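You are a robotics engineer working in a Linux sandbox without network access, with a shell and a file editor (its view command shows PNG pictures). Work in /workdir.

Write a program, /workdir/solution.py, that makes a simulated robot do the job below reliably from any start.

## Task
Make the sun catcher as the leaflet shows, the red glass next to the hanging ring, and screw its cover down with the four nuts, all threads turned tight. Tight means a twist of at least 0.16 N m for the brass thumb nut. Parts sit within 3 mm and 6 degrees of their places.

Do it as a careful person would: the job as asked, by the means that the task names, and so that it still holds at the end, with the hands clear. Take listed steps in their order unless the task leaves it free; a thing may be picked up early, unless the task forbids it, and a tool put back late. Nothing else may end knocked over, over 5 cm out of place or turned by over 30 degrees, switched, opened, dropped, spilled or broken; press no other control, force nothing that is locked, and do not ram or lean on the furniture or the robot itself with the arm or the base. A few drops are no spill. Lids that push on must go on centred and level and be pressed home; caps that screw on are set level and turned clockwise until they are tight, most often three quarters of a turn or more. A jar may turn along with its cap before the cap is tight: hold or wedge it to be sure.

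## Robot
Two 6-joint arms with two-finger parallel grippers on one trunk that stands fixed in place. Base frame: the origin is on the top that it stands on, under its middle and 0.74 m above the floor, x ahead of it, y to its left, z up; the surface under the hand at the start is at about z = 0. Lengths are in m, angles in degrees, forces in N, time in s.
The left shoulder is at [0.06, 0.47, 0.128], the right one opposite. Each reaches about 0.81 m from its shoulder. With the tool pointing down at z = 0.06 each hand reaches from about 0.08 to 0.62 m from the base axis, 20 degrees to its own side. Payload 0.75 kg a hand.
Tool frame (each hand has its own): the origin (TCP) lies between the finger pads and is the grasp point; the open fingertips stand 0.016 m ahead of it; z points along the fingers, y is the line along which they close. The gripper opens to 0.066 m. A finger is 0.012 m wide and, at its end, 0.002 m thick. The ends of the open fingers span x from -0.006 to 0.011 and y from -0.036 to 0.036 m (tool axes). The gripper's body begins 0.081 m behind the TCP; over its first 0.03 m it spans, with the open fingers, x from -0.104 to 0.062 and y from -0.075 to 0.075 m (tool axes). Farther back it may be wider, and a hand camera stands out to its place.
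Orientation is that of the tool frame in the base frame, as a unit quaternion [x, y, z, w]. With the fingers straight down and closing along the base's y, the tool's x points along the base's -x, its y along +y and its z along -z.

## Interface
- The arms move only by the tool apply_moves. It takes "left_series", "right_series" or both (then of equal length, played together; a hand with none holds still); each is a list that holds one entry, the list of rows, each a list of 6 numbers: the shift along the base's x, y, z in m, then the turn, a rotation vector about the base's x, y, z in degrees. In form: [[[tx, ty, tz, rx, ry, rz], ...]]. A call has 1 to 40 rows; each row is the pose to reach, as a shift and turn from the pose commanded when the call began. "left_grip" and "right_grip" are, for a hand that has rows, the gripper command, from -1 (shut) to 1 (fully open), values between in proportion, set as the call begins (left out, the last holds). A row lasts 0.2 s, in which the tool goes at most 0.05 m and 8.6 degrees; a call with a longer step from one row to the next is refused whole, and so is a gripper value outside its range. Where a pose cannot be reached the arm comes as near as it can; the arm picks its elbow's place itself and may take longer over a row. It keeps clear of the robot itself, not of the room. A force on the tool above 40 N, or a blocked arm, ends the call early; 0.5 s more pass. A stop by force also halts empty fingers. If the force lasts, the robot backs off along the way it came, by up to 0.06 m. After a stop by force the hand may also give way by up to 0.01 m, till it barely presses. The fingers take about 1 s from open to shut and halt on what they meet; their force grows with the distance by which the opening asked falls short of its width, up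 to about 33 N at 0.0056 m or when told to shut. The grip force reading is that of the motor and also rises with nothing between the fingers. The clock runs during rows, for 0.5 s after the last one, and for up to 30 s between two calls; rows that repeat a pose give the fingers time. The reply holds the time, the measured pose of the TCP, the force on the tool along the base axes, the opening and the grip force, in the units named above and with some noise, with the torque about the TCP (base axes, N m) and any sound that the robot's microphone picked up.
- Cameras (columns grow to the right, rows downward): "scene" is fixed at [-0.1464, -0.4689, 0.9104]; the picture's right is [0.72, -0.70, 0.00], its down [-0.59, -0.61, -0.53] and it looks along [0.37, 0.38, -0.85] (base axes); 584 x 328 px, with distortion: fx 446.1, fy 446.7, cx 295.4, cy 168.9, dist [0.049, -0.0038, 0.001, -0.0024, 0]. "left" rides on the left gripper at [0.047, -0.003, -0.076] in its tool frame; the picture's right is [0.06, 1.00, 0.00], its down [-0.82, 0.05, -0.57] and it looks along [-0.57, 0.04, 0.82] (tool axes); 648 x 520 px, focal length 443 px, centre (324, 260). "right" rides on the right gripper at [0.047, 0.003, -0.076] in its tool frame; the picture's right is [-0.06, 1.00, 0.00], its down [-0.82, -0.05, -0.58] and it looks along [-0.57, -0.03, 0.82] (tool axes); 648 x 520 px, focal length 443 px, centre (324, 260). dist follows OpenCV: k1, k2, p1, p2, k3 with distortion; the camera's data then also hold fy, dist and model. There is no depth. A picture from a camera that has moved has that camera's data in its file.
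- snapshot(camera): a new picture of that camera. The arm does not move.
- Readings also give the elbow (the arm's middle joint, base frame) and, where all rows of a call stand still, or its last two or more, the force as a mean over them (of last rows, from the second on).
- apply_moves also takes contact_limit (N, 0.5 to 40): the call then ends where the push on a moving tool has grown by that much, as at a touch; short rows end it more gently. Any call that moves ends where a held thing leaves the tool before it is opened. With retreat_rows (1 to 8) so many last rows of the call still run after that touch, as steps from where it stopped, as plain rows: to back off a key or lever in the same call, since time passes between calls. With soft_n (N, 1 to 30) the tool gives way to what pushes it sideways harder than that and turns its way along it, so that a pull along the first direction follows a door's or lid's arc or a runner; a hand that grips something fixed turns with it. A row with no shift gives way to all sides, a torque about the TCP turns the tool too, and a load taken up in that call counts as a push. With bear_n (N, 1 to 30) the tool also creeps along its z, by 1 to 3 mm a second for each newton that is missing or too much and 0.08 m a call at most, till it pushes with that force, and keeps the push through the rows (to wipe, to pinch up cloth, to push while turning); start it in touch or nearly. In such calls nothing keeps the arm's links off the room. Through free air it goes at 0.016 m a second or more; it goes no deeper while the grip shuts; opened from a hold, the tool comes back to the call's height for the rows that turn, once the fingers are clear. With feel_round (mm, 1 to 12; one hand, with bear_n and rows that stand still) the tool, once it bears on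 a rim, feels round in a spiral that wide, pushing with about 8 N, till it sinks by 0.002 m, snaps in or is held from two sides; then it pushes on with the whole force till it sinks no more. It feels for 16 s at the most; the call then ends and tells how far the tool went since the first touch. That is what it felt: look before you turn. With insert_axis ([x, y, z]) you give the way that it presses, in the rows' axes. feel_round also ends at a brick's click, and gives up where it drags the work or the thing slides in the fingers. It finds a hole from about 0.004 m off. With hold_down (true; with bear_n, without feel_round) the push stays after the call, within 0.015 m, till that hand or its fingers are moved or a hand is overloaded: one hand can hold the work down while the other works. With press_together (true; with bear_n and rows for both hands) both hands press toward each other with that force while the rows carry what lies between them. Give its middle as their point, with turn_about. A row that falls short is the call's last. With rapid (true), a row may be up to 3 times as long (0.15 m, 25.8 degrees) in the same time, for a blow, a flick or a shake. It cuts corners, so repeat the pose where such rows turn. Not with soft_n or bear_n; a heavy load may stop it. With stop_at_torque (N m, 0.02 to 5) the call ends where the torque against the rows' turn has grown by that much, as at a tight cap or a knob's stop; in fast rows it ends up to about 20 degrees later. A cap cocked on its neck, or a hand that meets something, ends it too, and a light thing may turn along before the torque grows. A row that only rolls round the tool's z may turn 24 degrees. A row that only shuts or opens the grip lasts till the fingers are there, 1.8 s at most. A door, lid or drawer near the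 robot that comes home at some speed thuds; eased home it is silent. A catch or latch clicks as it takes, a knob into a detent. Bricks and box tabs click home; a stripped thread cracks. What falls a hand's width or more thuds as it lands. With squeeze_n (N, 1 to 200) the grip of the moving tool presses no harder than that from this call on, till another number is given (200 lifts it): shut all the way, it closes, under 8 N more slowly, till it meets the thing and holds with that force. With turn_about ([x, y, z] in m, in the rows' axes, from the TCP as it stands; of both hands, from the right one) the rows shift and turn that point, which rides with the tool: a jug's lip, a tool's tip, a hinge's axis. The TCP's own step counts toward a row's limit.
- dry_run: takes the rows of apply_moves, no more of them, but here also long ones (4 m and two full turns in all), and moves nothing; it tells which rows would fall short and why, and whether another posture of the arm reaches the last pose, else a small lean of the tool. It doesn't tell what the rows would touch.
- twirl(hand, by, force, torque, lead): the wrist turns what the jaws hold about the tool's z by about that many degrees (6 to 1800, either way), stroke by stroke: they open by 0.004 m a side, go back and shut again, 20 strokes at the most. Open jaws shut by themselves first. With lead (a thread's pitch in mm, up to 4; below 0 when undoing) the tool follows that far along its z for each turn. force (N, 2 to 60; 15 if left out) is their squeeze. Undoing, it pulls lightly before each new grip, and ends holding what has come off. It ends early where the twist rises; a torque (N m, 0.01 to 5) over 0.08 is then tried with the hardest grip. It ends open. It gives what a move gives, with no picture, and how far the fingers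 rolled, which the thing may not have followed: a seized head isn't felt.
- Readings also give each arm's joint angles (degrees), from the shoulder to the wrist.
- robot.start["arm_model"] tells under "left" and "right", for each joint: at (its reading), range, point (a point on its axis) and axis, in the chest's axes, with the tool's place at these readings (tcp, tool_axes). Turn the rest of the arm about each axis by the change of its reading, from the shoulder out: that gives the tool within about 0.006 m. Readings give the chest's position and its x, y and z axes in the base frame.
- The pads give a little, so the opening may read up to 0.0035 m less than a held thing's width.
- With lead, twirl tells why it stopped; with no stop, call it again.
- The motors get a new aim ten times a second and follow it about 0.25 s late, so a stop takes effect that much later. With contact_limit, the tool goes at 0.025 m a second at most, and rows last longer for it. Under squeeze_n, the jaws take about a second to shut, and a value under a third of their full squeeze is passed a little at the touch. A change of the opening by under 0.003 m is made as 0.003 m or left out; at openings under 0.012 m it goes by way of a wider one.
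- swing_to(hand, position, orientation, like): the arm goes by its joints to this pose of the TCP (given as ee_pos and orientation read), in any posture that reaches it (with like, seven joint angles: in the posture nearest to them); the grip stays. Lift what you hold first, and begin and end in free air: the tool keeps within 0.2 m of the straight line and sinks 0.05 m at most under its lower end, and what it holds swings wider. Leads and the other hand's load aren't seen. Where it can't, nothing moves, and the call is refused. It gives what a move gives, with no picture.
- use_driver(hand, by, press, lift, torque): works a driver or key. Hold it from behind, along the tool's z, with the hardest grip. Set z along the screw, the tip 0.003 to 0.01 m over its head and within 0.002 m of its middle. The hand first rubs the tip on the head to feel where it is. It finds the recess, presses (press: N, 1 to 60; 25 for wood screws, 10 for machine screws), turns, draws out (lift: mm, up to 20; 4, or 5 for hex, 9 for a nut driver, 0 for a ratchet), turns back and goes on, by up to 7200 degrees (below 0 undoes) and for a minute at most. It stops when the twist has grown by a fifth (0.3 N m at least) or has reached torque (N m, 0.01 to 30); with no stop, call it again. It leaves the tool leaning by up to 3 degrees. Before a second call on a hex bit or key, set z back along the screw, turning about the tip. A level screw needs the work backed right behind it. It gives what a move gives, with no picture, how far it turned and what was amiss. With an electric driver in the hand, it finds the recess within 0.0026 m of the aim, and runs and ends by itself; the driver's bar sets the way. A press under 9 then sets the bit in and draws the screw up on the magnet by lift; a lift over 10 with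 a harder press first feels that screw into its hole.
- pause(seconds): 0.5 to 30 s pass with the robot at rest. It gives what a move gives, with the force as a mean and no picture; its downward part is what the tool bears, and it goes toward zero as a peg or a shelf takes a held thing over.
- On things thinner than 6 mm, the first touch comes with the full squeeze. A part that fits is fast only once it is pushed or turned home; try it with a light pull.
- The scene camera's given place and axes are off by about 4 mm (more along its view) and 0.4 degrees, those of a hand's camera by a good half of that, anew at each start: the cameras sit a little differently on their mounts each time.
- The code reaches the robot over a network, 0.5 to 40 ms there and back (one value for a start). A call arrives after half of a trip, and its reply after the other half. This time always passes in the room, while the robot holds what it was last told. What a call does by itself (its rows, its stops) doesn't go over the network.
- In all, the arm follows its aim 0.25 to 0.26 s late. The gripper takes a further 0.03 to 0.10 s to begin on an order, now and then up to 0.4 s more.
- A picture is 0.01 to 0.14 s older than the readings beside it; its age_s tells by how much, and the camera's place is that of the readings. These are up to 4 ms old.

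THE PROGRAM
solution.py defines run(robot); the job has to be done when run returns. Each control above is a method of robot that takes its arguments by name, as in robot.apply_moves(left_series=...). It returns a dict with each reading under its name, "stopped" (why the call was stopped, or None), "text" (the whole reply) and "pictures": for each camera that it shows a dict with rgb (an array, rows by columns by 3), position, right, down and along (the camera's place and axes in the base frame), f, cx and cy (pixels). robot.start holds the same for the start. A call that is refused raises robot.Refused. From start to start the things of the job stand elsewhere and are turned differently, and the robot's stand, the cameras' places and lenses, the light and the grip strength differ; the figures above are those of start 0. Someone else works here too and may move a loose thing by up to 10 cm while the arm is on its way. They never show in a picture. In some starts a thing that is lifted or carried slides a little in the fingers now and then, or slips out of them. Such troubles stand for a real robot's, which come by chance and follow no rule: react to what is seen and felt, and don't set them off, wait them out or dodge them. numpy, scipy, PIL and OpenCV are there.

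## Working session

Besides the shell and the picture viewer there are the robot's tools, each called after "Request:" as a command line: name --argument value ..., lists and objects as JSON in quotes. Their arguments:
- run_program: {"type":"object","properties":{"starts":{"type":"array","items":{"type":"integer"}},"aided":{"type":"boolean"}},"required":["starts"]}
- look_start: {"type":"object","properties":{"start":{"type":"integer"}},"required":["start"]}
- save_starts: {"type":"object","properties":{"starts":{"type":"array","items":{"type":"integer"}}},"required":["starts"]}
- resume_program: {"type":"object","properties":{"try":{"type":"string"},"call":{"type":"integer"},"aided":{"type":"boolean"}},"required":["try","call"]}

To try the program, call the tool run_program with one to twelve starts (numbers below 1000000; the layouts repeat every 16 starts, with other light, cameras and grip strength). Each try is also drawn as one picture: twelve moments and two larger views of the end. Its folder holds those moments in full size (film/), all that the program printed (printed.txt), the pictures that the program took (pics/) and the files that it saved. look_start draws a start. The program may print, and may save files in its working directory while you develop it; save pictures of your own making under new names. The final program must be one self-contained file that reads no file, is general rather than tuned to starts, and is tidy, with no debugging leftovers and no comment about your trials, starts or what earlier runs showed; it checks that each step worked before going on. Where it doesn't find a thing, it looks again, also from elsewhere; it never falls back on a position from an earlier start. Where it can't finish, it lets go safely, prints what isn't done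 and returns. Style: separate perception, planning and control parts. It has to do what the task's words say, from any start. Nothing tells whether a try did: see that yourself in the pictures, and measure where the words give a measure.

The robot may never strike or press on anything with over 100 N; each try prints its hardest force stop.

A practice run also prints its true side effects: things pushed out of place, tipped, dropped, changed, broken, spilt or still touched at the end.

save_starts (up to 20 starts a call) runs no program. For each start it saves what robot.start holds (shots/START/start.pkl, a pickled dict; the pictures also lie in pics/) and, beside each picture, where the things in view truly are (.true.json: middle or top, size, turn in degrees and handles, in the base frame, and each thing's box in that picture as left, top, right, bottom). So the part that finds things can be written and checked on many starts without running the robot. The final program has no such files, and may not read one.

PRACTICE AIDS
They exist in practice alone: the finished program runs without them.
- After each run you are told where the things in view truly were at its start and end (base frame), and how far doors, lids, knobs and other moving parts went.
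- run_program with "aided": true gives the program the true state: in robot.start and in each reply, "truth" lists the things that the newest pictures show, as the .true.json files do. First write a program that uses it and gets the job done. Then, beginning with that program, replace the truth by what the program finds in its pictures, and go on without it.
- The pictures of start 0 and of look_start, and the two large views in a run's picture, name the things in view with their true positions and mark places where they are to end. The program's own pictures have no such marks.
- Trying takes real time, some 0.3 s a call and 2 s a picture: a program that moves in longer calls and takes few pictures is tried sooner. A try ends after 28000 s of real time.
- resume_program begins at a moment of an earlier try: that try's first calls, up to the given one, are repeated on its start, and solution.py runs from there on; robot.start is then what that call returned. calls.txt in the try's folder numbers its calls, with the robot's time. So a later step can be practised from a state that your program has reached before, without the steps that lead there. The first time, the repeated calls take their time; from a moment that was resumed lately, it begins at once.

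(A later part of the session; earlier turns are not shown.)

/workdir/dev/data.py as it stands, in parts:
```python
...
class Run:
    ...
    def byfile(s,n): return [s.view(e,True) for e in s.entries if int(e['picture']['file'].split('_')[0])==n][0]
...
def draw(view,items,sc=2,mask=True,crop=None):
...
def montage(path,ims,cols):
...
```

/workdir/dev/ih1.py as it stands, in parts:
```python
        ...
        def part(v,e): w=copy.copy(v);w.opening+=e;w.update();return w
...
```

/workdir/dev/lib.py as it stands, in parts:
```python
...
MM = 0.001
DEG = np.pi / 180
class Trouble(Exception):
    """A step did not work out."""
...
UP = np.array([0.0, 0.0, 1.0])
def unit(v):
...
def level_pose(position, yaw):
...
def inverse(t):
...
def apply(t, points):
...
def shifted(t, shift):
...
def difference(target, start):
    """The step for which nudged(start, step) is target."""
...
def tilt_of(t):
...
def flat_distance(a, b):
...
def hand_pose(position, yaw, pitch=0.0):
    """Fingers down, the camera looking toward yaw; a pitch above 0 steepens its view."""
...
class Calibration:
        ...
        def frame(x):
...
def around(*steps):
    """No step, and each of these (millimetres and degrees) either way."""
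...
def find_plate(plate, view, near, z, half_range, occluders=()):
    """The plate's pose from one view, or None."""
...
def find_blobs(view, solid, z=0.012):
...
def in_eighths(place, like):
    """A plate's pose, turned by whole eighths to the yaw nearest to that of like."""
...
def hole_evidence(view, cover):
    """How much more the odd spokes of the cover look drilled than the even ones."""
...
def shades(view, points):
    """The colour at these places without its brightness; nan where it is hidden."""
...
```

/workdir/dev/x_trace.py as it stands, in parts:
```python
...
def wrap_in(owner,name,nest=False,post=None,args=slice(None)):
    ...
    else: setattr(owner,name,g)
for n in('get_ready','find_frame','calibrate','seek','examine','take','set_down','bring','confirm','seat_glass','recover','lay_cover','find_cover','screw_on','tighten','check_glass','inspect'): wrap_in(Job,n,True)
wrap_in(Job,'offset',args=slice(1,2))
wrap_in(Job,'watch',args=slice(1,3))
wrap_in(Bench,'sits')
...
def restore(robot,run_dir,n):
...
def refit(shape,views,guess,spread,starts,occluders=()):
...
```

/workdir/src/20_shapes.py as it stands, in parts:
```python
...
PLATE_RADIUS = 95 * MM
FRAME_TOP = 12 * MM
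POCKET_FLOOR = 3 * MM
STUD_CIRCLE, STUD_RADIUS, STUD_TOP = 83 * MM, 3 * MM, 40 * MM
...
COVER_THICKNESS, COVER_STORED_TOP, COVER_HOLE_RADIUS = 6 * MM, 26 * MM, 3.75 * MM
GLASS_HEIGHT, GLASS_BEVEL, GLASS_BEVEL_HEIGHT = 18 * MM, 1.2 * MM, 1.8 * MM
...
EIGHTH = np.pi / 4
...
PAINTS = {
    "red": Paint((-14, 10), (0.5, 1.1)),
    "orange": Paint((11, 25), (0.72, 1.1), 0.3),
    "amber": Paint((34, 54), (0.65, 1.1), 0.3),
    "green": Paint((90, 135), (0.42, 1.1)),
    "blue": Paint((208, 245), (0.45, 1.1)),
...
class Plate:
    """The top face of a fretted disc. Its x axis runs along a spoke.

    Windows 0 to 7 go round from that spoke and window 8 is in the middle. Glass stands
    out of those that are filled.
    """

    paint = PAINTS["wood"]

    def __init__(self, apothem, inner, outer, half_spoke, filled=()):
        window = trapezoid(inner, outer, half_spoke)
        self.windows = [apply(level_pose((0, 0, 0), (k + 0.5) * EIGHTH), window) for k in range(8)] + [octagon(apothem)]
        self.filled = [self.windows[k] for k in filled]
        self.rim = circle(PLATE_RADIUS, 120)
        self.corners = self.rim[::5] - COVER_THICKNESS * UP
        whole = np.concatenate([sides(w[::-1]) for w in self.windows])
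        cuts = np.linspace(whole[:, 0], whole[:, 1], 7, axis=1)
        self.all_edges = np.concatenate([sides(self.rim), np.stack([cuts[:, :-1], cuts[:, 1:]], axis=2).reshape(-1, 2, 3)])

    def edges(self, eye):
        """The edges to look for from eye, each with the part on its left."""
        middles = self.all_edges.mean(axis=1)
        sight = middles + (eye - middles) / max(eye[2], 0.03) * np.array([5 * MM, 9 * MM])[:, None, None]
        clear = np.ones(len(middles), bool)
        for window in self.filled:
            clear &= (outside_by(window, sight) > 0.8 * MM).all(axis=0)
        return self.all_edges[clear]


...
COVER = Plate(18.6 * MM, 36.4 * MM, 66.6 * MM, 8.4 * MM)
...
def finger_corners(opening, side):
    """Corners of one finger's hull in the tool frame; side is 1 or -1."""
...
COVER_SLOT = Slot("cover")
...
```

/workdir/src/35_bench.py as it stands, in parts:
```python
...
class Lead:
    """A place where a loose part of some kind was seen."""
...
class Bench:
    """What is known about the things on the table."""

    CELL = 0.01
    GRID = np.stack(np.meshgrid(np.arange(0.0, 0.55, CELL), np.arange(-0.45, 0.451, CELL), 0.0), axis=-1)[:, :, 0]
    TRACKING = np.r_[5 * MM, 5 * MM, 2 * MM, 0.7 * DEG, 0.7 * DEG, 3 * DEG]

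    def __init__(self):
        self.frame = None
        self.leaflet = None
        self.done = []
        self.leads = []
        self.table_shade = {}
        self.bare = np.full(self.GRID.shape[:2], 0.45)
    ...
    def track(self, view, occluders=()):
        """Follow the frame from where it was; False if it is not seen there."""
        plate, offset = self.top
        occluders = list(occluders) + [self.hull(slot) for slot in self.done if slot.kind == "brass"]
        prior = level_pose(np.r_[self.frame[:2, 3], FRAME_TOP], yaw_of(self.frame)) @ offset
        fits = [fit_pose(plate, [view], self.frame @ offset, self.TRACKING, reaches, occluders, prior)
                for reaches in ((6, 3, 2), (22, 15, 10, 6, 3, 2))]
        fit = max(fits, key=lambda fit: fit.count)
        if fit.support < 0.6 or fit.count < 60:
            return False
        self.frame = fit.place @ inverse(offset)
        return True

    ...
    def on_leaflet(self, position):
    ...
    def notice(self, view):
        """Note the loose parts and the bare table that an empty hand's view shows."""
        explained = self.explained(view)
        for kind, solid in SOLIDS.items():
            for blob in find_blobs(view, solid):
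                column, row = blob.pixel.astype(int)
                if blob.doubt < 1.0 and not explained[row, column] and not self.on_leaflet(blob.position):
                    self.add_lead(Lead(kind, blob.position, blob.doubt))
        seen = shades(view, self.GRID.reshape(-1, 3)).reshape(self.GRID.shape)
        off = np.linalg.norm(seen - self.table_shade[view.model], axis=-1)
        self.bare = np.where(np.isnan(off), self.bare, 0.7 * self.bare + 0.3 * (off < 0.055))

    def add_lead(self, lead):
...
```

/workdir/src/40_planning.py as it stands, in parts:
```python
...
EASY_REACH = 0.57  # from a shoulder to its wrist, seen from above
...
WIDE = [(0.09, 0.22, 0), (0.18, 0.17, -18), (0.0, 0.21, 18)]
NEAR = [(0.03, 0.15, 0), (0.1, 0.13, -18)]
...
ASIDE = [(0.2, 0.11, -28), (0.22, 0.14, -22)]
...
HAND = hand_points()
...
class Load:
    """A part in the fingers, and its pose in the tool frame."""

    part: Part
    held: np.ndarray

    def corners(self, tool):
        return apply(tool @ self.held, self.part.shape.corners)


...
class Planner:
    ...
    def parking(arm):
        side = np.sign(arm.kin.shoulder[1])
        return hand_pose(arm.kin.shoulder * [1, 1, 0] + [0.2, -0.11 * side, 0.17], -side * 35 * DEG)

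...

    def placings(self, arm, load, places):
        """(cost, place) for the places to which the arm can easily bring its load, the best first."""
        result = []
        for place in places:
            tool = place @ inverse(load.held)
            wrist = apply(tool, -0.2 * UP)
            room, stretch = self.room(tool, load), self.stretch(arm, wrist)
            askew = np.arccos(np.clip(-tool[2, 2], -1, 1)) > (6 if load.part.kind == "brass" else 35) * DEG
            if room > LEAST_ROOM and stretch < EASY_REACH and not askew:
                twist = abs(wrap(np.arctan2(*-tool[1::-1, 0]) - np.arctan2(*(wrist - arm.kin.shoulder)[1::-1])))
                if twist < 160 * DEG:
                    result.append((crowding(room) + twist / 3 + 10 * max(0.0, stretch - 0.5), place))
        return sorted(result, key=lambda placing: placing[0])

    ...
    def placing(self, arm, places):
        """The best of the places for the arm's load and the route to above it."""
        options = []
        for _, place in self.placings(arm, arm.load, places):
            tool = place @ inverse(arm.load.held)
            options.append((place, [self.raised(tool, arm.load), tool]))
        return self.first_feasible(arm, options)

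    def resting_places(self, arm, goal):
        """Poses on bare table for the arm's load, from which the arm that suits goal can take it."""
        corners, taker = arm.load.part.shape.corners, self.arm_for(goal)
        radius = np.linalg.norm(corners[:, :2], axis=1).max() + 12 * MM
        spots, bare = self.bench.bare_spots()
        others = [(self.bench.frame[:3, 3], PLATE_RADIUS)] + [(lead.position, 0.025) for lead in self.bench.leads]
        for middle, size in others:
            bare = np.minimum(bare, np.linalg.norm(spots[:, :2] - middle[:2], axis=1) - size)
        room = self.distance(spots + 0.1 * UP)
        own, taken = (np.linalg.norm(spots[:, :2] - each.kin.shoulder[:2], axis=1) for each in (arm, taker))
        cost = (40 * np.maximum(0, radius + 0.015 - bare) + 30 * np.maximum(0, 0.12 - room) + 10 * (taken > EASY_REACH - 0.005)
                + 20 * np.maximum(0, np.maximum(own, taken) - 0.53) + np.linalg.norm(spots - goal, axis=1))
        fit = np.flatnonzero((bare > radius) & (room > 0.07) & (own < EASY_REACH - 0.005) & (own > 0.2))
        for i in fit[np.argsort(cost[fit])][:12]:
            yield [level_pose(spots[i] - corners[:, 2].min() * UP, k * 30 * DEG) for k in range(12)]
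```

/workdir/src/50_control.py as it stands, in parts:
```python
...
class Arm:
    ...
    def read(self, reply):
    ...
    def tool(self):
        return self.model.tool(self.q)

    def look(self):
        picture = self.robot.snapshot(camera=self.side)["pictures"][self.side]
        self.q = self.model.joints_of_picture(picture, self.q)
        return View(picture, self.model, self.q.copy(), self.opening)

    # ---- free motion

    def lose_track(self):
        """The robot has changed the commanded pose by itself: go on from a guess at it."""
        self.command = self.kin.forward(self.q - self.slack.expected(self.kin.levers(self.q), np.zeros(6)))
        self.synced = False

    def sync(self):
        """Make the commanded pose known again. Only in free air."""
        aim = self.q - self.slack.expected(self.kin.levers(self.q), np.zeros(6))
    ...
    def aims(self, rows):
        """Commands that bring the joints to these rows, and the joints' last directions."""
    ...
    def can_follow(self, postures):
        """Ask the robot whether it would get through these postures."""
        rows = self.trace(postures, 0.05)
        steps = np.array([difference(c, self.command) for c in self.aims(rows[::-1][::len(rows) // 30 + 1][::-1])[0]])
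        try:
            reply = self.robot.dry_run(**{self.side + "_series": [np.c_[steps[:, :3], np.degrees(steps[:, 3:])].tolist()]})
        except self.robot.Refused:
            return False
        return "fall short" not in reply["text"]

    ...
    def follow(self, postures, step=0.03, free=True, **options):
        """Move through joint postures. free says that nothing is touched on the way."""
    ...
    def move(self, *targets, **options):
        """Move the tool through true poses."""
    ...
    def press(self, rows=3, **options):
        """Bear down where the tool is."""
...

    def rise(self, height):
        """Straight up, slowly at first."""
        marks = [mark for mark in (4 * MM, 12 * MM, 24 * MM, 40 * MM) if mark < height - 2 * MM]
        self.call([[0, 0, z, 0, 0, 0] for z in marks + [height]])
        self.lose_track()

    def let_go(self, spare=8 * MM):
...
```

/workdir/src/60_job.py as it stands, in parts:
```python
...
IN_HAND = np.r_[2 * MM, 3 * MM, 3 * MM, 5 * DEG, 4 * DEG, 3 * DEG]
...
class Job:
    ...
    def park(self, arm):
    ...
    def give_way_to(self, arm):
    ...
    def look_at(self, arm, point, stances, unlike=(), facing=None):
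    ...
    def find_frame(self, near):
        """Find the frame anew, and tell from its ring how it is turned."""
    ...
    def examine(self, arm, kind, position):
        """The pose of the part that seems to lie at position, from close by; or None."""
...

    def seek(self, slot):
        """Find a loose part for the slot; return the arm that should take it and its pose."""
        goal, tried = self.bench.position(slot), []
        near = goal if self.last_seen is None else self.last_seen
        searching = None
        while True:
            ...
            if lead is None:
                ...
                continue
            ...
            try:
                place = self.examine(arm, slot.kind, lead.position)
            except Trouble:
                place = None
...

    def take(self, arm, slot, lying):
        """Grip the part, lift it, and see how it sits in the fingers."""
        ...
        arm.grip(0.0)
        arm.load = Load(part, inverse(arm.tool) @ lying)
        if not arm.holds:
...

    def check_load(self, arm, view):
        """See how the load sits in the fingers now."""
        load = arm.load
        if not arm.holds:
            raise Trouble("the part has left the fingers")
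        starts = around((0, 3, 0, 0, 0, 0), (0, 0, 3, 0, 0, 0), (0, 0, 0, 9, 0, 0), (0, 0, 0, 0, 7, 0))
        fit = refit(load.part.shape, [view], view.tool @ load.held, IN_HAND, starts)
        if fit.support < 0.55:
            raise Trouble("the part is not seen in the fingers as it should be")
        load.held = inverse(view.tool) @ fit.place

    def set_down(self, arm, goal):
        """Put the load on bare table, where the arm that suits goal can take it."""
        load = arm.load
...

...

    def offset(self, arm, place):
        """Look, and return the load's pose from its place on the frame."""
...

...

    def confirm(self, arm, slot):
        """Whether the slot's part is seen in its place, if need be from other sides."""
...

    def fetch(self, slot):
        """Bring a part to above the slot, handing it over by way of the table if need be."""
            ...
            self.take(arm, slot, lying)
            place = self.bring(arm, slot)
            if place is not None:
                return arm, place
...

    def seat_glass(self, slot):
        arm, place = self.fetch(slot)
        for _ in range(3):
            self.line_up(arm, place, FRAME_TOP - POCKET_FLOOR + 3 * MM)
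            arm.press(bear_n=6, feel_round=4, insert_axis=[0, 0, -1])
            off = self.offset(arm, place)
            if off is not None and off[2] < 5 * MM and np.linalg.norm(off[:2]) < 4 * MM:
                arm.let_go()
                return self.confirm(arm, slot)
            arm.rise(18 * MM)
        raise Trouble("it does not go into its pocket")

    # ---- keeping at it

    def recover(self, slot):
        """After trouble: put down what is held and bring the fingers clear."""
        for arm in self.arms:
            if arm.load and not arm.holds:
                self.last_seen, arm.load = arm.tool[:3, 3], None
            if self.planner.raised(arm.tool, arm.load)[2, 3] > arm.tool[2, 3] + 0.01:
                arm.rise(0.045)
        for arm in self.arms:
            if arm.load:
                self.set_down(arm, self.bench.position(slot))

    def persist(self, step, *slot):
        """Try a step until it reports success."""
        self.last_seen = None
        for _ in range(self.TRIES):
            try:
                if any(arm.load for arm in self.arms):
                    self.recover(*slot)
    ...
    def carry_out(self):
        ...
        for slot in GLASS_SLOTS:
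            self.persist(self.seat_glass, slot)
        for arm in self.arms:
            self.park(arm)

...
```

```bash
cd /workdir && grep -v "find_plate\|grip\b\|settle" runs/012_start1/trace.txt | cut -c1-130 | awk '/seat_glass green2/{p=1} p' | grep -v "refit\|  = " | head -64; grep -h "!!\|refused\|sits.*\(False\|None\)\|set_down\|grasp\|miss\|link" runs/012_start3/trace.txt | cut -c1-150
```

```text
 355  507.8  seat_glass green2
 355  507.8    seek green2
 355  507.8      examine R green (440 -196 12)
 364  518.8        find_solid #400 #403 -> fit([431 -197 17 y-17 t0] s0.95 v1.00 n378) 
 364  518.8    take R green2 [431 -197 17 y-17 t0]
 364  518.8      grasp R -> lean 0 room 54 stretch 462 stops 2 
 372  526.1    bring R green2
 375  529.2      offset R -> <0.9 -0.8 47.0|-1.3 0.2 0.4> 
 377  530.9    offset R -> <0.7 -1.0 11.6|1.1 0.5 0.3> 
 379  532.0    offset R -> <-0.2 0.3 12.1|-0.2 0.1 -0.0> 
 381  540.6    press R -> : [-0.0043, -0.0067, -0.0089] | stopped in row 3 (right hand): it sank and bears again, or is held from 
 381  540.6    track #421 True <-5.3 -0.8 5.9|-2.3 2.0 1.5>
 381  540.6    offset R -> <3.0 -3.6 -7.7|13.2 -5.5 0.8> 
 383  541.8  !! seat_glass the right arm cannot reach [ 0.39 -0.02  0.05]
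 383  541.8  recover green2
 384  543.4    set_down R (390 -22 19)
 389  549.8      press R ->  F[1. 2. 5.] 
 391  552.4  seat_glass green2
 391  552.4    seek green2
 391  552.4      examine R green (270 -100 9)
 397  558.4        find_solid #434 #437 -> fit([268 -102 10 y-33 t1] s0.96 v1.00 n310) 
 397  558.4    take R green2 [268 -102 10 y-33 t1]
 397  558.4      grasp R -> lean 0 room 77 stretch 426 stops 2 
 405  566.9    bring R green2
 405  566.9    set_down R (390 -22 19)
 410  572.9      press R ->  F[0. 2. 5.] 
 412  575.5    seek green2
 412  575.5      examine R green (180 40 9)
 418  581.5        find_solid #456 #459 -> fit([180 39 10 y-0 t1] s0.98 v1.00 n314) 
 418  581.5    take R green2 [180 39 10 y-0 t1]
 418  581.5      grasp R -> lean 0 room 54 stretch 526 stops 2 
 426  590.5    bring R green2
 429  592.6    !! bring the right arm was stopped: stopped in row 5 (right hand): the held thing left the tool; the commanded pose
 429  592.6  !! seat_glass the right arm was stopped: stopped in row 5 (right hand): the held thing left the tool; the commanded p
 429  592.6  recover green2
 429  592.6  seat_glass green2
 429  592.6    seek green2
 429  592.6      examine R green (152 -129 12)
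 435  599.3        find_solid #474 #477 -> fit([150 -135 10 y109 t1] s0.92 v1.00 n318) 
 435  599.3    take R green2 [150 -135 10 y109 t1]
 435  599.3      grasp R -> lean 0 room 66 stretch 345 stops 2 
 443  608.0    bring R green2
 443  608.0    set_down R (390 -22 19)
 448  617.1      press R ->  F[1. 1. 4.] 
 450  619.8    seek green2
 450  619.8      examine R green (220 -60 9)
 456  625.6        find_solid #495 #499 -> fit([220 -60 10 y-30 t1] s0.95 v1.00 n305) 
 456  625.6    take R green2 [220 -60 10 y-30 t1]
 456  625.6      grasp R -> lean 0 room 77 stretch 442 stops 2 
 464  634.4    bring R green2
 467  637.1      track #510 True <1.9 -4.7 -5.6|2.5 -1.6 -2.7>
 467  637.1      offset R -> <0.1 5.6 47.0|-2.2 2.3 3.0> 
 469  638.8    offset R -> <0.9 -0.8 11.3|0.6 0.5 0.0> 
 471  639.6    offset R -> <0.2 -0.0 12.5|-0.2 -0.0 -0.1> 
 473  647.8    press R -> : [-0.0037, -0.0071, -0.0091] | stopped in row 3 (right hand): it sank and bears again, or is held from 
 473  647.8    track #516 True <-1.3 -3.6 -0.1|0.0 0.1 -0.7>
 473  647.8    offset R -> <1.9 0.5 -1.5|8.8 -3.9 3.1> 
 476  650.5    confirm R green2
 476  650.5      sits #519 green2 -> True 
 476  650.5  DONE green2 state 477 [362 13 12 y-174 t0]
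 476  650.5  seat_glass green5
 476  650.5    seek green5
 476  650.5      examine L green (237 27 12)
 485  662.5        find_solid #526 #529 -> fit([235 26 9 y51 t0] s0.90 v1.00 n305) 
  32   33.3      fit  -> [311 6 12 y164 t0] miss [0.7 0.8 1.1 1.2 1.  1.2 1.9] 
  55   59.6      fit  -> [318 21 12 y166 t0] miss [2.3 2.3 1.3 2.6 1.4 1.4 1.5] 
  55   59.6    link [311 6 12 y164 t0] [318 21 12 y166 t0] -> [303 11 12 y165 t0] 
  93  104.7      dry run refused right hand would fall short: row 3, 4, 5, 6 (row 3: the arm would meet the robot's body; short by 0.007 m and 
  93  104.7      grasp R -> lean 0 room 28 stretch 173 stops 2 
 119  150.0      grasp R -> lean 0 room 28 stretch 316 stops 2 
 144  194.0      grasp R -> lean 0 room 47 stretch 350 stops 2 
 169  239.8      grasp R -> lean 0 room 64 stretch 380 stops 2 
 194  284.9      grasp R -> lean 18 room 19 stretch 413 stops 2 
 221  331.0      dry run refused right hand would fall short: row 14, 15, 16, 17, 18, 19, 20, 21 (row 14: the arm would meet the robot's body; 
 221  331.0      dry run refused right hand would fall short: row 13, 14, 15, 16, 17, 18, 19, 20 (row 13: the arm would meet the robot's body; 
 221  331.0      dry run refused right hand would fall short: row 15 (row 15: the arm would meet the robot's body; short by 0.002 m and 210.0 d
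 221  331.0      dry run refused right hand would fall short: row 13, 14, 15, 16, 17, 18, 19, 20 (row 13: the arm would meet the robot's body; 
 221  331.0      dry run refused right hand would fall short: row 15 (row 15: the arm would meet the robot's body; short by 0.002 m and 217.0 d
 221  331.0      dry run refused right hand would fall short: row 15, 16, 17, 18, 19, 20 (row 15: the arm would meet the robot's body; short by
 221  331.0      dry run refused right hand would fall short: row 16, 17, 18, 19, 20, 21, 22 (row 16: joint 6 at its end (1 is at the shoulder)
 221  331.0      dry run refused right hand would fall short: row 14, 15 (row 14: the arm would meet the robot's body; short by 0.005 m and 0.0
 221  331.0      dry run refused right hand would fall short: row 5, 6, 7, 8, 9, 10, 11, 12, 13, 14, 15, 16 (row 5: the arm would meet the robo
 221  331.0      dry run refused right hand would fall short: row 6, 7, 8, 9, 10, 11, 12, 13, 14, 15, 16, 17, 18, 19 (row 6: the arm would meet
 221  331.0      dry run refused right hand would fall short: row 7, 8, 9, 10, 11, 12, 13, 14 (row 7: the arm would meet the robot's body; shor
 221  331.0      dry run refused right hand would fall short: row 11, 12, 13 (row 11: the arm would meet the robot's body; short by 0.006 m and
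 221  331.0      grasp R -> lean 21 room 29 stretch 162 stops 2 
 241  341.0    set_down R (343 -19 13)
 254  356.3      grasp R -> lean 9 room 65 stretch 398 stops 2 
 262  366.4      dry run refused right hand would fall short: row 15, 16, 17 (row 15: joint 6 at its end (1 is at the shoulder); short by 0.008
 262  366.4    set_down R (343 -19 13)
 262  366.4      dry run refused right hand would fall short: row 15, 16, 17 (row 15: joint 6 at its end (1 is at the shoulder); short by 0.012
 277  384.4      grasp R -> lean 0 room 47 stretch 216 stops 2 
 302  427.0      grasp R -> lean 0 room 84 stretch 336 stops 2 
 327  470.9      dry run refused right hand would fall short: row 15, 16, 17 (row 15: joint 6 at its end (1 is at the shoulder); short by 0.001
 327  470.9      dry run refused right hand would fall short: row 15, 16, 17 (row 15: joint 6 at its end (1 is at the shoulder); short by 0.0 m
 327  470.9      dry run refused right hand would fall short: row 15, 16, 17 (row 15: joint 6 at its end (1 is at the shoulder); short by 0.001
 327  470.9      dry run refused right hand would fall short: row 15, 16, 17 (row 15: joint 6 at its end (1 is at the shoulder); short by 0.001
 327  470.9      dry run refused right hand would fall short: row 15, 16, 17 (row 15: joint 6 at its end (1 is at the shoulder); short by 0.001
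 327  470.9      dry run refused right hand would fall short: row 15, 16, 17 (row 15: joint 6 at its end (1 is at the shoulder); short by 0.001
 327  470.9      grasp R -> lean 35 room 7 stretch 469 stops 2 
 358  503.1      grasp R -> lean 9 room 64 stretch 303 stops 2 
 378  540.9      sits #418 green5 -> False 
```

```bash
cd /workdir/dev; python - <<'E'
from data import *
r=Run('012_start1');r3=Run('012_start3')
montage('a.png',[draw(r.byfile(n),[],.9,False) for n in(419,421,514,516)]+[draw(r3.byfile(n),[],.9,False) for n in(418,422) if any(int(e['picture']['file'].split('_')[0])==n for e in r3.entries)],3)
E
grep -A6 "sits #418" ../runs/012_start3/trace.txt; grep -h "press\|offset" ../runs/012_start3/trace.txt | grep -B1 -A1 press | cut -c14-90
```

```text
 378  540.9      sits #418 green5 -> False 
 382  546.1      sits #422 green5 -> True 
 382  546.1    = True 
 382  546.1  = True 
 382  546.1  DONE green5 state 383 [302 12 12 y169 t0]
  offset R -> <-0.4 -0.5 11.2|-0.1 0.2 -0.1> 
  press R -> : [0.0008, 0.0004, -0.0007] F[-0.  1.  8.] 
  offset R -> <0.7 0.7 -0.0|1.8 -0.1 0.1> 

  offset R -> <0.4 -0.4 12.8|0.1 -0.4 0.0> 
  press R -> : [0.001, 0.0007, -0.0001] F[-0. -1.  8.] 
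  offset R -> <-0.1 2.2 -2.5|6.6 -1.8 -1.1> 

  offset R -> <-0.6 -0.8 12.8|0.6 1.8 0.4> 
  press R -> : [0.0006, -0.0002, 0.0001] F[-1. -0.  8.] 
  offset R -> <0.5 0.8 1.2|1.3 1.7 0.2> 

  offset R -> <0.3 -0.4 12.0|0.3 0.0 -0.2> 
  press R -> : [-0.0002, -0.0014, 0.0] F[-0. -1.  8.] 
  offset R -> <0.1 0.1 4.4|-0.9 4.5 -1.1> 

  offset R -> <-0.6 -0.8 11.1|-0.5 0.2 -0.1> 
  press R -> : [0.0003, 0.0015, -0.0035] F[-0. -1.  8.] 
  offset R -> <1.2 0.3 1.8|2.5 -4.1 -2.2> 
    press R ->  F[1. 1. 5.] 
    press R ->  F[1. 1. 4.] 
    offset R -> <-0.9 -0.2 46.7|-0.1 0.7 -0.2> 
  offset R -> <-0.2 -0.8 13.0|-0.8 -0.4 -0.5> 
  press R -> : [0.0005, -0.0001, -0.0003] F[-0. -0.  8.] 
  offset R -> <1.6 0.9 -0.9|2.2 -1.7 0.1> 

  offset R -> <-0.6 0.3 12.0|-0.2 -0.5 0.2> 
  press R -> : [0.0012, 0.0007, -0.0001] F[1. 0. 8.] 
  offset R -> <0.8 -1.5 -1.7|-9.0 4.4 -1.8> 

  offset R -> <-0.5 -0.5 11.7|-0.1 0.3 -0.4> 
  press R -> : [0.0019, 0.0022, -0.002] | stopped in row 3 (right hand): it s
  offset R -> <3.8 1.0 4.0|2.4 -0.5 0.7> 

  offset R -> <0.1 -0.7 10.6|-0.3 -0.1 -0.1> 
  press R -> : [0.0006, -0.0005, 0.0001] F[-0. -0.  8.] 
  offset R -> <1.2 -0.5 1.9|0.3 -2.9 -0.7> 
```

View /workdir/dev/a.png

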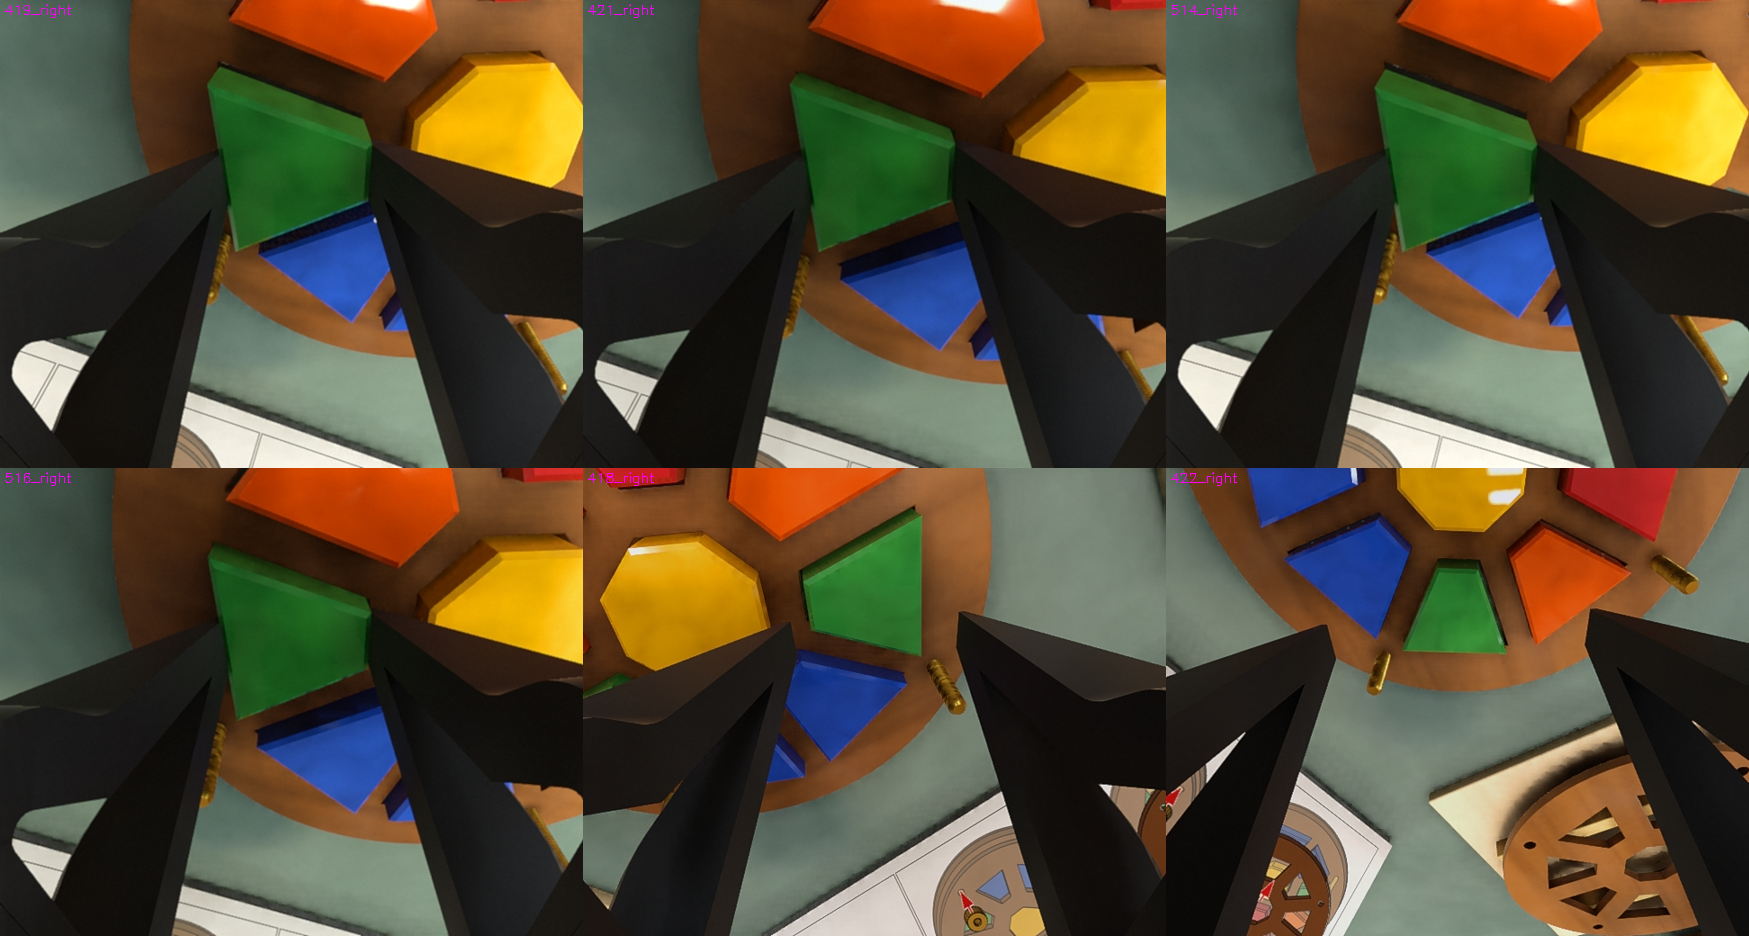

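```bash
cd /workdir && python - <<'E'
def sub(path,*pairs):
    s=open(path).read()
    for a,b in pairs:
        assert s.count(a)==1,(path,a,s.count(a));s=s.replace(a,b)
    open(path,'w').write(s)
def between(path,a,b):
    s=open(path).read();return s[s.index(a):s.index(b)]
open('dev/ed.py','w').write('''def sub(path,*pairs):
    path='/workdir/'+path;s=open(path).read()
    for a,b in pairs:
        assert s.count(a)==1,(path,a,s.count(a));s=s.replace(a,b)
    open(path,'w').write(s)
def between(path,a,b=None):
    s=open('/workdir/'+path).read();i=s.index(a);return s[i:s.index(b,i)] if b else s[i:]
''')
sub('src/20_shapes.py',('''    paint = PAINTS["wood"]
''','''    paint = PAINTS["wood"]
    area = np.pi * PLATE_RADIUS ** 2
'''))
sub('src/35_bench.py',('np.r_[5 * MM, 5 * MM, 2 * MM, 0.7 * DEG, 0.7 * DEG, 3 * DEG]','np.r_[3 * MM, 3 * MM, 0.4 * MM, 0.12 * DEG, 0.12 * DEG, 1 * DEG]'),
('''        if fit.support < 0.6 or fit.count < 60:
''','''        if fit.support < 0.55 or fit.count < 50 or abs(fit.position[2] - prior[2, 3]) > 5 * MM or tilt_of(fit.place) > 2 * DEG:
'''),
('''        seen = shades(''','''        for blob in find_blobs(view, COVER, COVER_STORED_TOP):
            if blob.doubt < 1.0 and flat_distance(blob.position, self.frame[:3, 3]) > 0.12 and not self.on_leaflet(blob.position):
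                self.add_lead(Lead("cover", blob.position, blob.doubt))
        seen = shades('''))
sub('src/40_planning.py',('''    """A part in the fingers, and its pose in the tool frame."""

    part: Part
    held: np.ndarray
''','''    """A part in the fingers, its pose in the tool frame, and where it lay."""

    part: Part
    held: np.ndarray
    origin: np.ndarray = None
'''),
('def placings(self, arm, load, places):','def placings(self, arm, load, places, reach=EASY_REACH):'),
('stretch < EASY_REACH and not askew','stretch < reach and not askew'),
('self.placings(arm, arm.load, places):','self.placings(arm, arm.load, places, EASY_REACH + 0.012):'),
('''        return hand_pose(arm.kin.shoulder * [1, 1, 0] + [0.2, -0.11 * side, 0.17], -side * 35 * DEG)''',
'''        return hand_pose(arm.kin.shoulder * [1, 1, 0] + [0.24, -0.13 * side, 0.08 if arm.load else 0.17], -side * 35 * DEG)'''),
('''            yield [level_pose(spots[i] - corners[:, 2].min() * UP, k * 30 * DEG) for k in range(12)]
''','''            yield [level_pose(spots[i] - corners[:, 2].min() * UP, k * 30 * DEG) for k in range(12)]
        yield [arm.load.origin]
'''))
sub('src/50_control.py',(between('src/50_control.py','        steps = np.array([difference(c, self.command) for c in self.aims','        try:\n            reply = self.robot.dry_run'),
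'''        steps = np.array([difference(c, self.command) for c in self.aims(rows[::-1][::len(rows) // 30 + 1][::-1])[0]])
        for last, step in itertools.pairwise(steps[:, 3:]):
            if np.linalg.norm(step - last) > np.pi:
                step -= 2 * np.pi * unit(step)
'''))
J='src/60_job.py'
sub(J,('''    def seek(self, slot):''','''    def examine_cover(self, arm, position):
        """The pose of the cover, with its holes on the odd spokes, or None."""
        views, place, evidence = [], None, 0.0
        for stances in (WIDE, NEAR, NEAR, NEAR):
            views.append(self.look_at(arm, position, stances, views[1:]))
            fit = find_plate(COVER, views[-1], position, COVER_STORED_TOP, 0.08)
            if fit is None or fit.support < 0.7:
                return None
            place, position = fit.place if place is None else in_eighths(fit.place, place), fit.position
            evidence += hole_evidence(views[-1], place)
            if len(views) > 1 and abs(evidence) > 1.0:
                return place @ level_pose((0, 0, 0), EIGHTH * (evidence < 0))
        return None

    def seek(self, slot):'''),
('''                place = self.examine(arm, slot.kind, lead.position)
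''','''                place = self.examine_cover(arm, lead.position) if slot == COVER_SLOT else self.examine(arm, slot.kind, lead.position)
'''),
('Load(part, inverse(arm.tool) @ lying)','Load(part, inverse(arm.tool) @ lying, lying)'),
(between(J,'    def check_load','    def set_down'),'''    def check_load(self, arm, view):
        """See how the load sits in the fingers now."""
        load = arm.load
        if not arm.holds:
            raise Trouble("the part has left the fingers")
        turns = [(0, 0, 0, 0, 0, 3)] if load.part.kind == "cover" else [(0, 0, 0, 9, 0, 0), (0, 0, 0, 0, 7, 0)]
        starts = around((3, 0, 0, 0, 0, 0), (0, 3, 0, 0, 0, 0), (0, 0, 3, 0, 0, 0), *turns)
        fit = refit(load.part.shape, [view], arm.tool @ load.held, IN_HAND, starts, arm.hulls(view))
        if fit.support < 0.55:
            raise Trouble("the part is not seen in the fingers as it should be")
        load.held = inverse(arm.tool) @ fit.place

'''),
(between(J,'    def offset(','    def confirm'),'''    def observe(self, arm, watcher):
        """See through the watcher's camera where the load and the frame are; False if the frame is not there."""
        view = watcher.look()
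        self.check_load(arm, view)
        return self.bench.track(view, [arm.load.corners(arm.tool)] + arm.hulls(view))

    def offset(self, arm, place):
        """The step from a place on the frame to the load."""
        return difference(arm.tool @ arm.load.held, self.bench.frame @ place)

    def hover(self, arm, place, height, **options):
        arm.move(shifted(self.bench.frame @ place, height * UP) @ inverse(arm.load.held), **options)

    def bring(self, arm, slot, watcher):
        """Carry the load to above its slot; return its place in the frame's axes, or None if that is out of reach."""
        for _ in range(3):
            if watcher is arm:
                self.give_way_to(arm)
            elif not self.bench.track(watcher.look()):
                self.watch_frame(watcher)
            try:
                place, route = self.planner.placing(arm, [self.bench.frame @ place for place in slot.places])
            except Trouble:
                return None
            place = inverse(self.bench.frame) @ place
            arm.follow(route)
            if self.observe(arm, watcher):
                return place
            self.find_frame(self.bench.frame[:3, 3])
        raise Trouble("the frame does not stay in sight")

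    def line_up(self, arm, watcher, place, height):
        """Hold the load this high above its place, as exactly as the arm allows."""
        size = np.linalg.norm(arm.load.part.shape.corners[:, :2], axis=1).max()
        for tolerance in np.array([0.8, 0.9, 1.0, 1.2, 1.4, 1.6]) * MM:
            self.hover(arm, place, height, step=0.012)
            if not self.observe(arm, watcher):
                raise Trouble("the frame is no longer where it was")
            off = self.offset(arm, place)
            if np.hypot(np.linalg.norm(off[:2]), off[5] * size) < tolerance and off[2] < height + 4 * MM:
                return

    def enter(self, arm, watcher, place, rim):
        """Lower the load past the rim or the studs' tops, which it meets this high above its place."""
        for _ in range(3):
            self.line_up(arm, watcher, place, rim + 3 * MM)
            self.hover(arm, place, rim - 5 * MM, step=0.004, free=False)
            if self.offset(arm, place)[2] > rim - 2.5 * MM:
                arm.press(bear_n=6, feel_round=4, insert_axis=[0, 0, -1])
            if self.offset(arm, place)[2] < rim - 2.5 * MM:
                return
            arm.rise(12 * MM)
        raise Trouble("it does not go in")

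'''),
('place = self.bring(arm, slot)\n','place = self.bring(arm, slot, arm)\n'),
(between(J,'    def seat_glass','    # ---- keeping at it'),'''    def seat_glass(self, slot):
        arm, place = self.fetch(slot)
        self.enter(arm, arm, place, FRAME_TOP - POCKET_FLOOR)
        arm.sink(self.offset(arm, place)[2])
        arm.let_go()
        return self.confirm(arm, slot)

    def watch_frame(self, watcher):
        """Point a camera at the frame from beside it."""
        for _ in range(2):
            if self.bench.track(self.look_at(watcher, self.bench.frame[:3, 3], ASIDE)):
                return
            self.find_frame(self.bench.frame[:3, 3])
        raise Trouble("the frame does not stay in sight")

    def lay_cover(self, slot):
        """The cover hides the frame from the hand that holds it, so the other hand watches."""
        arm, lying = self.seek(slot)
        watcher = next(other for other in self.arms if other is not arm)
        self.watch_frame(watcher)
        self.take(arm, slot, lying)
        place = self.bring(arm, slot, watcher)
        if place is None:
            raise Trouble("the hand does not reach the frame with it")
        self.enter(arm, watcher, place, STUD_TOP - POCKET_FLOOR - GLASS_HEIGHT)
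        arm.sink(self.offset(arm, place)[2] - 2 * MM)
        arm.let_go(12 * MM)
        self.bench.done.append(slot)
        return True

'''),
('''            self.persist(self.seat_glass, slot)
''','''            self.persist(self.seat_glass, slot)
        self.persist(self.lay_cover, COVER_SLOT)
'''))
sub('src/50_control.py',('''    def rise(self''','''    def sink(self, depth):
        """Straight down from where the tool is, slowly."""
        if depth > 1 * MM:
            self.move(shifted(self.tool, -depth * UP), step=0.004, free=False)

    def rise(self'''),
('''    # ---- free motion
''','''    def hulls(self, view):
        """What this hand hides in a view of the other hand's camera."""
        if view.model is self.model:
            return []
        fingers = [finger_corners(self.opening + grow, side) for side in (-1, 1) for grow in (-4 * MM, 4 * MM)]
        return [apply(self.tool, corners) for corners in fingers + [HAND]]

    # ---- free motion
'''))
sub('dev/x_trace.py',("'lay_cover','find_cover'","'lay_cover','examine_cover','watch_frame','enter'"),("wrap_in(Job,'watch',args=slice(1,3))","wrap_in(globals(),'hole_evidence',args=slice(0,1))"))
E
cat > dev/x_res.py <<'E'
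def experiment(robot):
    job=restore(robot,'012_start3',383)
    job.bench.leads.append(Lead('cover',np.array([.3,.25,.02]),0))
    job.persist(job.lay_cover,COVER_SLOT)
    for a in job.arms: job.park(a)
E
python dev/build.py dev/x_trace.py dev/x_res.py; sed -n 378,386p runs/012_start3/calls.txt | cut -c1-100; ls runs/012_start3 runs/012_start1 | grep state | tr '\n' ' '
```

```text
378 540.9 s apply_moves
379 540.9 s snapshot
380 541.0 s dry_run
381 541.7 s swing_to
382 546.1 s apply_moves
383 546.1 s snapshot
384 546.2 s dry_run
385 550.5 s apply_moves
state_106.pkl state_131.pkl state_166.pkl state_191.pkl state_265.pkl state_300.pkl state_356.pkl state_477.pkl state_504.pkl state_79.pkl state_113.pkl state_138.pkl state_163.pkl state_188.pkl state_215.pkl state_296.pkl state_321.pkl state_352.pkl state_383.pkl state_82.pkl 
```

Request:
resume_program --try "012_start3" --call 383

```text
start 3: the program ran to its end; ended at 617 s after 66 calls; force stops 0; side effects: none; picture: runs/013_start3/film.png
truly, at the start (base frame, m): round pocket frame middle [0.296, 0.014, 0.02], turned 75.0 degrees; amber glass sun middle [0.287, -0.37, 0.014], turned -134.0 degrees; orange glass wedge middle [0.426, -0.273, 0.013], turned 9.0 degrees; red glass wedge middle [0.395, -0.368, 0.013], turned 158.0 degrees; red glass wedge middle [-0.001, -0.159, 0.009], turned 107.0 degrees; orange glass wedge middle [0.369, -0.25, 0.017], turned -2.0 degrees; green glass wedge middle [0.101, -0.17, 0.009], turned 150.0 degrees; blue glass wedge middle [0.307, -0.237, 0.017], turned 13.0 degrees; blue glass wedge middle [0.158, -0.342, 0.017], turned -152.0 degrees; green glass wedge middle [0.424, -0.171, 0.013], turned -104.0 degrees; fretted cover middle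 [0.313, 0.26, 0.023], turned -90.0 degrees; brass thumb nut middle [0.125, 0.31, 0.007], turned 103.0 degrees; brass thumb nut middle [0.031, 0.214, 0.007], turned -59.0 degrees; brass thumb nut middle [0.025, 0.167, 0.007], turned 148.0 degrees; sun catcher leaflet middle [0.565, -0.025, 0.133], turned -88.0 degrees; slab glass board middle [0.285, -0.25, 0.004], turned -90.0 degrees
truly, at the end (base frame, m): round pocket frame middle [0.295, 0.015, 0.02], turned 79.0 degrees; amber glass sun middle [0.305, 0.013, 0.012], turned -78.0 degrees; orange glass wedge middle [0.295, 0.064, 0.012], turned 102.0 degrees; red glass wedge middle [0.262, 0.043, 0.012], turned 147.0 degrees; red glass wedge middle [0.256, 0.003, 0.012], turned -168.0 degrees; orange glass wedge middle [0.278, -0.03, 0.012], turned -123.0 degrees; blue glass wedge middle [0.356, 0.024, 0.012], turned 12.0 degrees; blue glass wedge middle [0.349, -0.015, 0.012], turned -33.0 degrees; green glass wedge middle [0.316, -0.037, 0.012], turned -78.0 degrees; fretted cover middle [0.305, 0.014, 0.024], turned -101.0 degrees; brass thumb nut middle [0.172, 0.394, 0.007], turned -2.0 degrees; brass thumb nut middle [0.125, 0.31, 0.007], turned 103.0 degrees; brass thumb nut middle [0.031, 0.214, 0.007], turned -59.0 degrees; brass thumb nut middle [0.025, 0.167, 0.007], turned 148.0 degrees; fretwork board middle [0.285, 0.26, 0.01], turned -90.0 degrees; slab glass board middle [0.285, -0.25, 0.004], turned -90.0 degrees
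the cover: the part is not seen in the fingers as it should be
```

```bash
cd /workdir; cut -c1-170 runs/013_start3/trace.txt; ls runs/013_start3/pics | tr '\n' ' '
```

```text
   0    0.0  lay_cover cover0
   0    0.0  seek cover0
   0    0.0  examine_cover L (300 250 20)
 387  552.1        find_plate #428 -> fit([312 260 26 y44 t0] s0.98 v0.96 n538) 
 387  552.1        hole_evidence #428 ->  
 390  554.2        find_plate #431 -> fit([312 260 26 y-0 t0] s0.89 v0.76 n582) 
 390  554.2        hole_evidence #431 ->  
 390  554.2      = [312 260 26 y90 t0] 
 390  554.2    = L [312 260 26 y90 t0] 
 390  554.2    watch_frame R
 395  558.9    take L cover0 [312 260 26 y90 t0]
 395  558.9      grasp L -> lean 0 room 74 stretch 324 stops 2 
 398  561.2      refit #439 -> <0.4 -0.5 -0.3|-0.0 0.0 0.1> s0.84 v0.31 
 400  562.2      settle L -> True [-0.1 -0.2 -0.9] 
 403  565.2      settle L -> False [-0.1 -0.8 -2.5] 
 404  566.5      grip L 0.000 -> 16.7 
 405  568.0      refit #447 -> <1.6 -2.4 3.2|0.9 -2.7 1.3> s0.26 v0.21 
 405  568.0    !! take the part is not seen in the fingers as it should be
 405  568.0  !! lay_cover the part is not seen in the fingers as it should be
 405  568.0  recover cover0
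 405  568.0    set_down L (302 12 27)
 412  576.5      press L ->  F[-0. -1.  3.] 
 413  577.6      grip L 0.036 -> 35.5 
 414  579.1  lay_cover cover0
 414  579.1    seek cover0
 414  579.1      examine_cover L (313 261 26)
 417  582.2        find_plate #459 -> fit([316 278 26 y45 t0] s0.99 v0.95 n553) 
 417  582.2        hole_evidence #459 ->  
 420  584.1        find_plate #462 -> fit([316 278 26 y1 t0] s0.89 v0.75 n578) 
 420  584.1        hole_evidence #462 ->  
 420  584.1      = [316 278 26 y91 t0] 
 420  584.1    = L [316 278 26 y91 t0] 
 420  584.1    watch_frame R
 425  588.6    take L cover0 [316 278 26 y91 t0]
 425  588.6      grasp L -> lean 0 room 81 stretch 317 stops 2 
 428  590.7      refit #470 -> <0.5 -0.7 0.2|0.0 0.0 0.1> s0.86 v0.31 
 430  591.7      settle L -> True [-0.3 -0.3 -0.3] 
 431  592.9      settle L -> True [-0.5 -1.2 -0.2] 
 432  598.6      grip L 0.000 -> 17.5 
 433  600.1      refit #476 -> <0.7 -0.2 0.1|-0.2 0.4 -0.9> s0.67 v0.22 
 433  600.1    bring L cover0 R
 437  603.7      refit #480 -> <-2.0 -0.7 -0.4|0.2 -0.1 0.8> s0.96 v0.91 
 437  603.7    = [0 0 15 y-90 t0] 
 437  603.7    enter L R [0 0 15 y-90 t0] 0.019
 439  604.8      refit #482 -> <-0.5 0.5 0.4|0.1 -0.0 0.1> s0.96 v0.91 
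 439  604.8      offset L -> <0.0 -0.1 22.0|0.1 0.2 0.1> 
 441  606.2      offset L -> <-0.1 0.2 13.2|0.1 0.2 -0.0> 
 441  606.2      offset L -> <-0.1 0.2 13.2|0.1 0.2 -0.0> 
 441  606.2    offset L -> <-0.1 0.2 13.2|0.1 0.2 -0.0> 
 443  608.7    grip L 0.029 -> 29.2 
 444  610.2  = True 
 444  610.2  DONE cover0 state 444 [302 12 12 y169 t0]
423_right.json 423_right.png 428_left.json 428_left.png 431_left.json 431_left.png 436_right.json 436_right.png 439_left.json 439_left.png 447_left.json 447_left.png 459_left.json 459_left.png 462_left.json 462_left.png 467_right.json 467_right.png 470_left.json 470_left.png 476_left.json 476_left.png 477_right.json 477_right.png 480_right.json 480_right.png 482_right.json 482_right.png 
```

```bash
cd /workdir/dev; python - <<'E'
from data import *
r=Run('013_start3');F={e['files'][0]:e for e in r.log if e['kind']=='fit'}
ims=[]
for n in(439,447,459,476,480,482):
    v=r.byfile(n);ims.append(draw(v,[(COVER,F[v.file]['place'])] if v.file in F else [],.9,False))
montage('a.png',ims,3)
for e in r.log:
    if e['kind']=='call' and 400<=e['n']<=413 and e['name']=='apply_moves': print(e['n'],e['reply']['left_ee_pos'],e['reply']['left_wrist_force'],e['reply']['left_grip_width'],e['reply']['stopped'])
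E
```

```text
Traceback (most recent call last):
  File "<stdin>", line 2, in <module>
  File "/workdir/dev/data.py", line 10, in __init__
    s.cal={a:Calibration(s.kin[a],s.st['pictures'][a],a) for a in s.kin}
                                  ~~~~~~~~~~~~~~~~^^^
KeyError: 'left'
```

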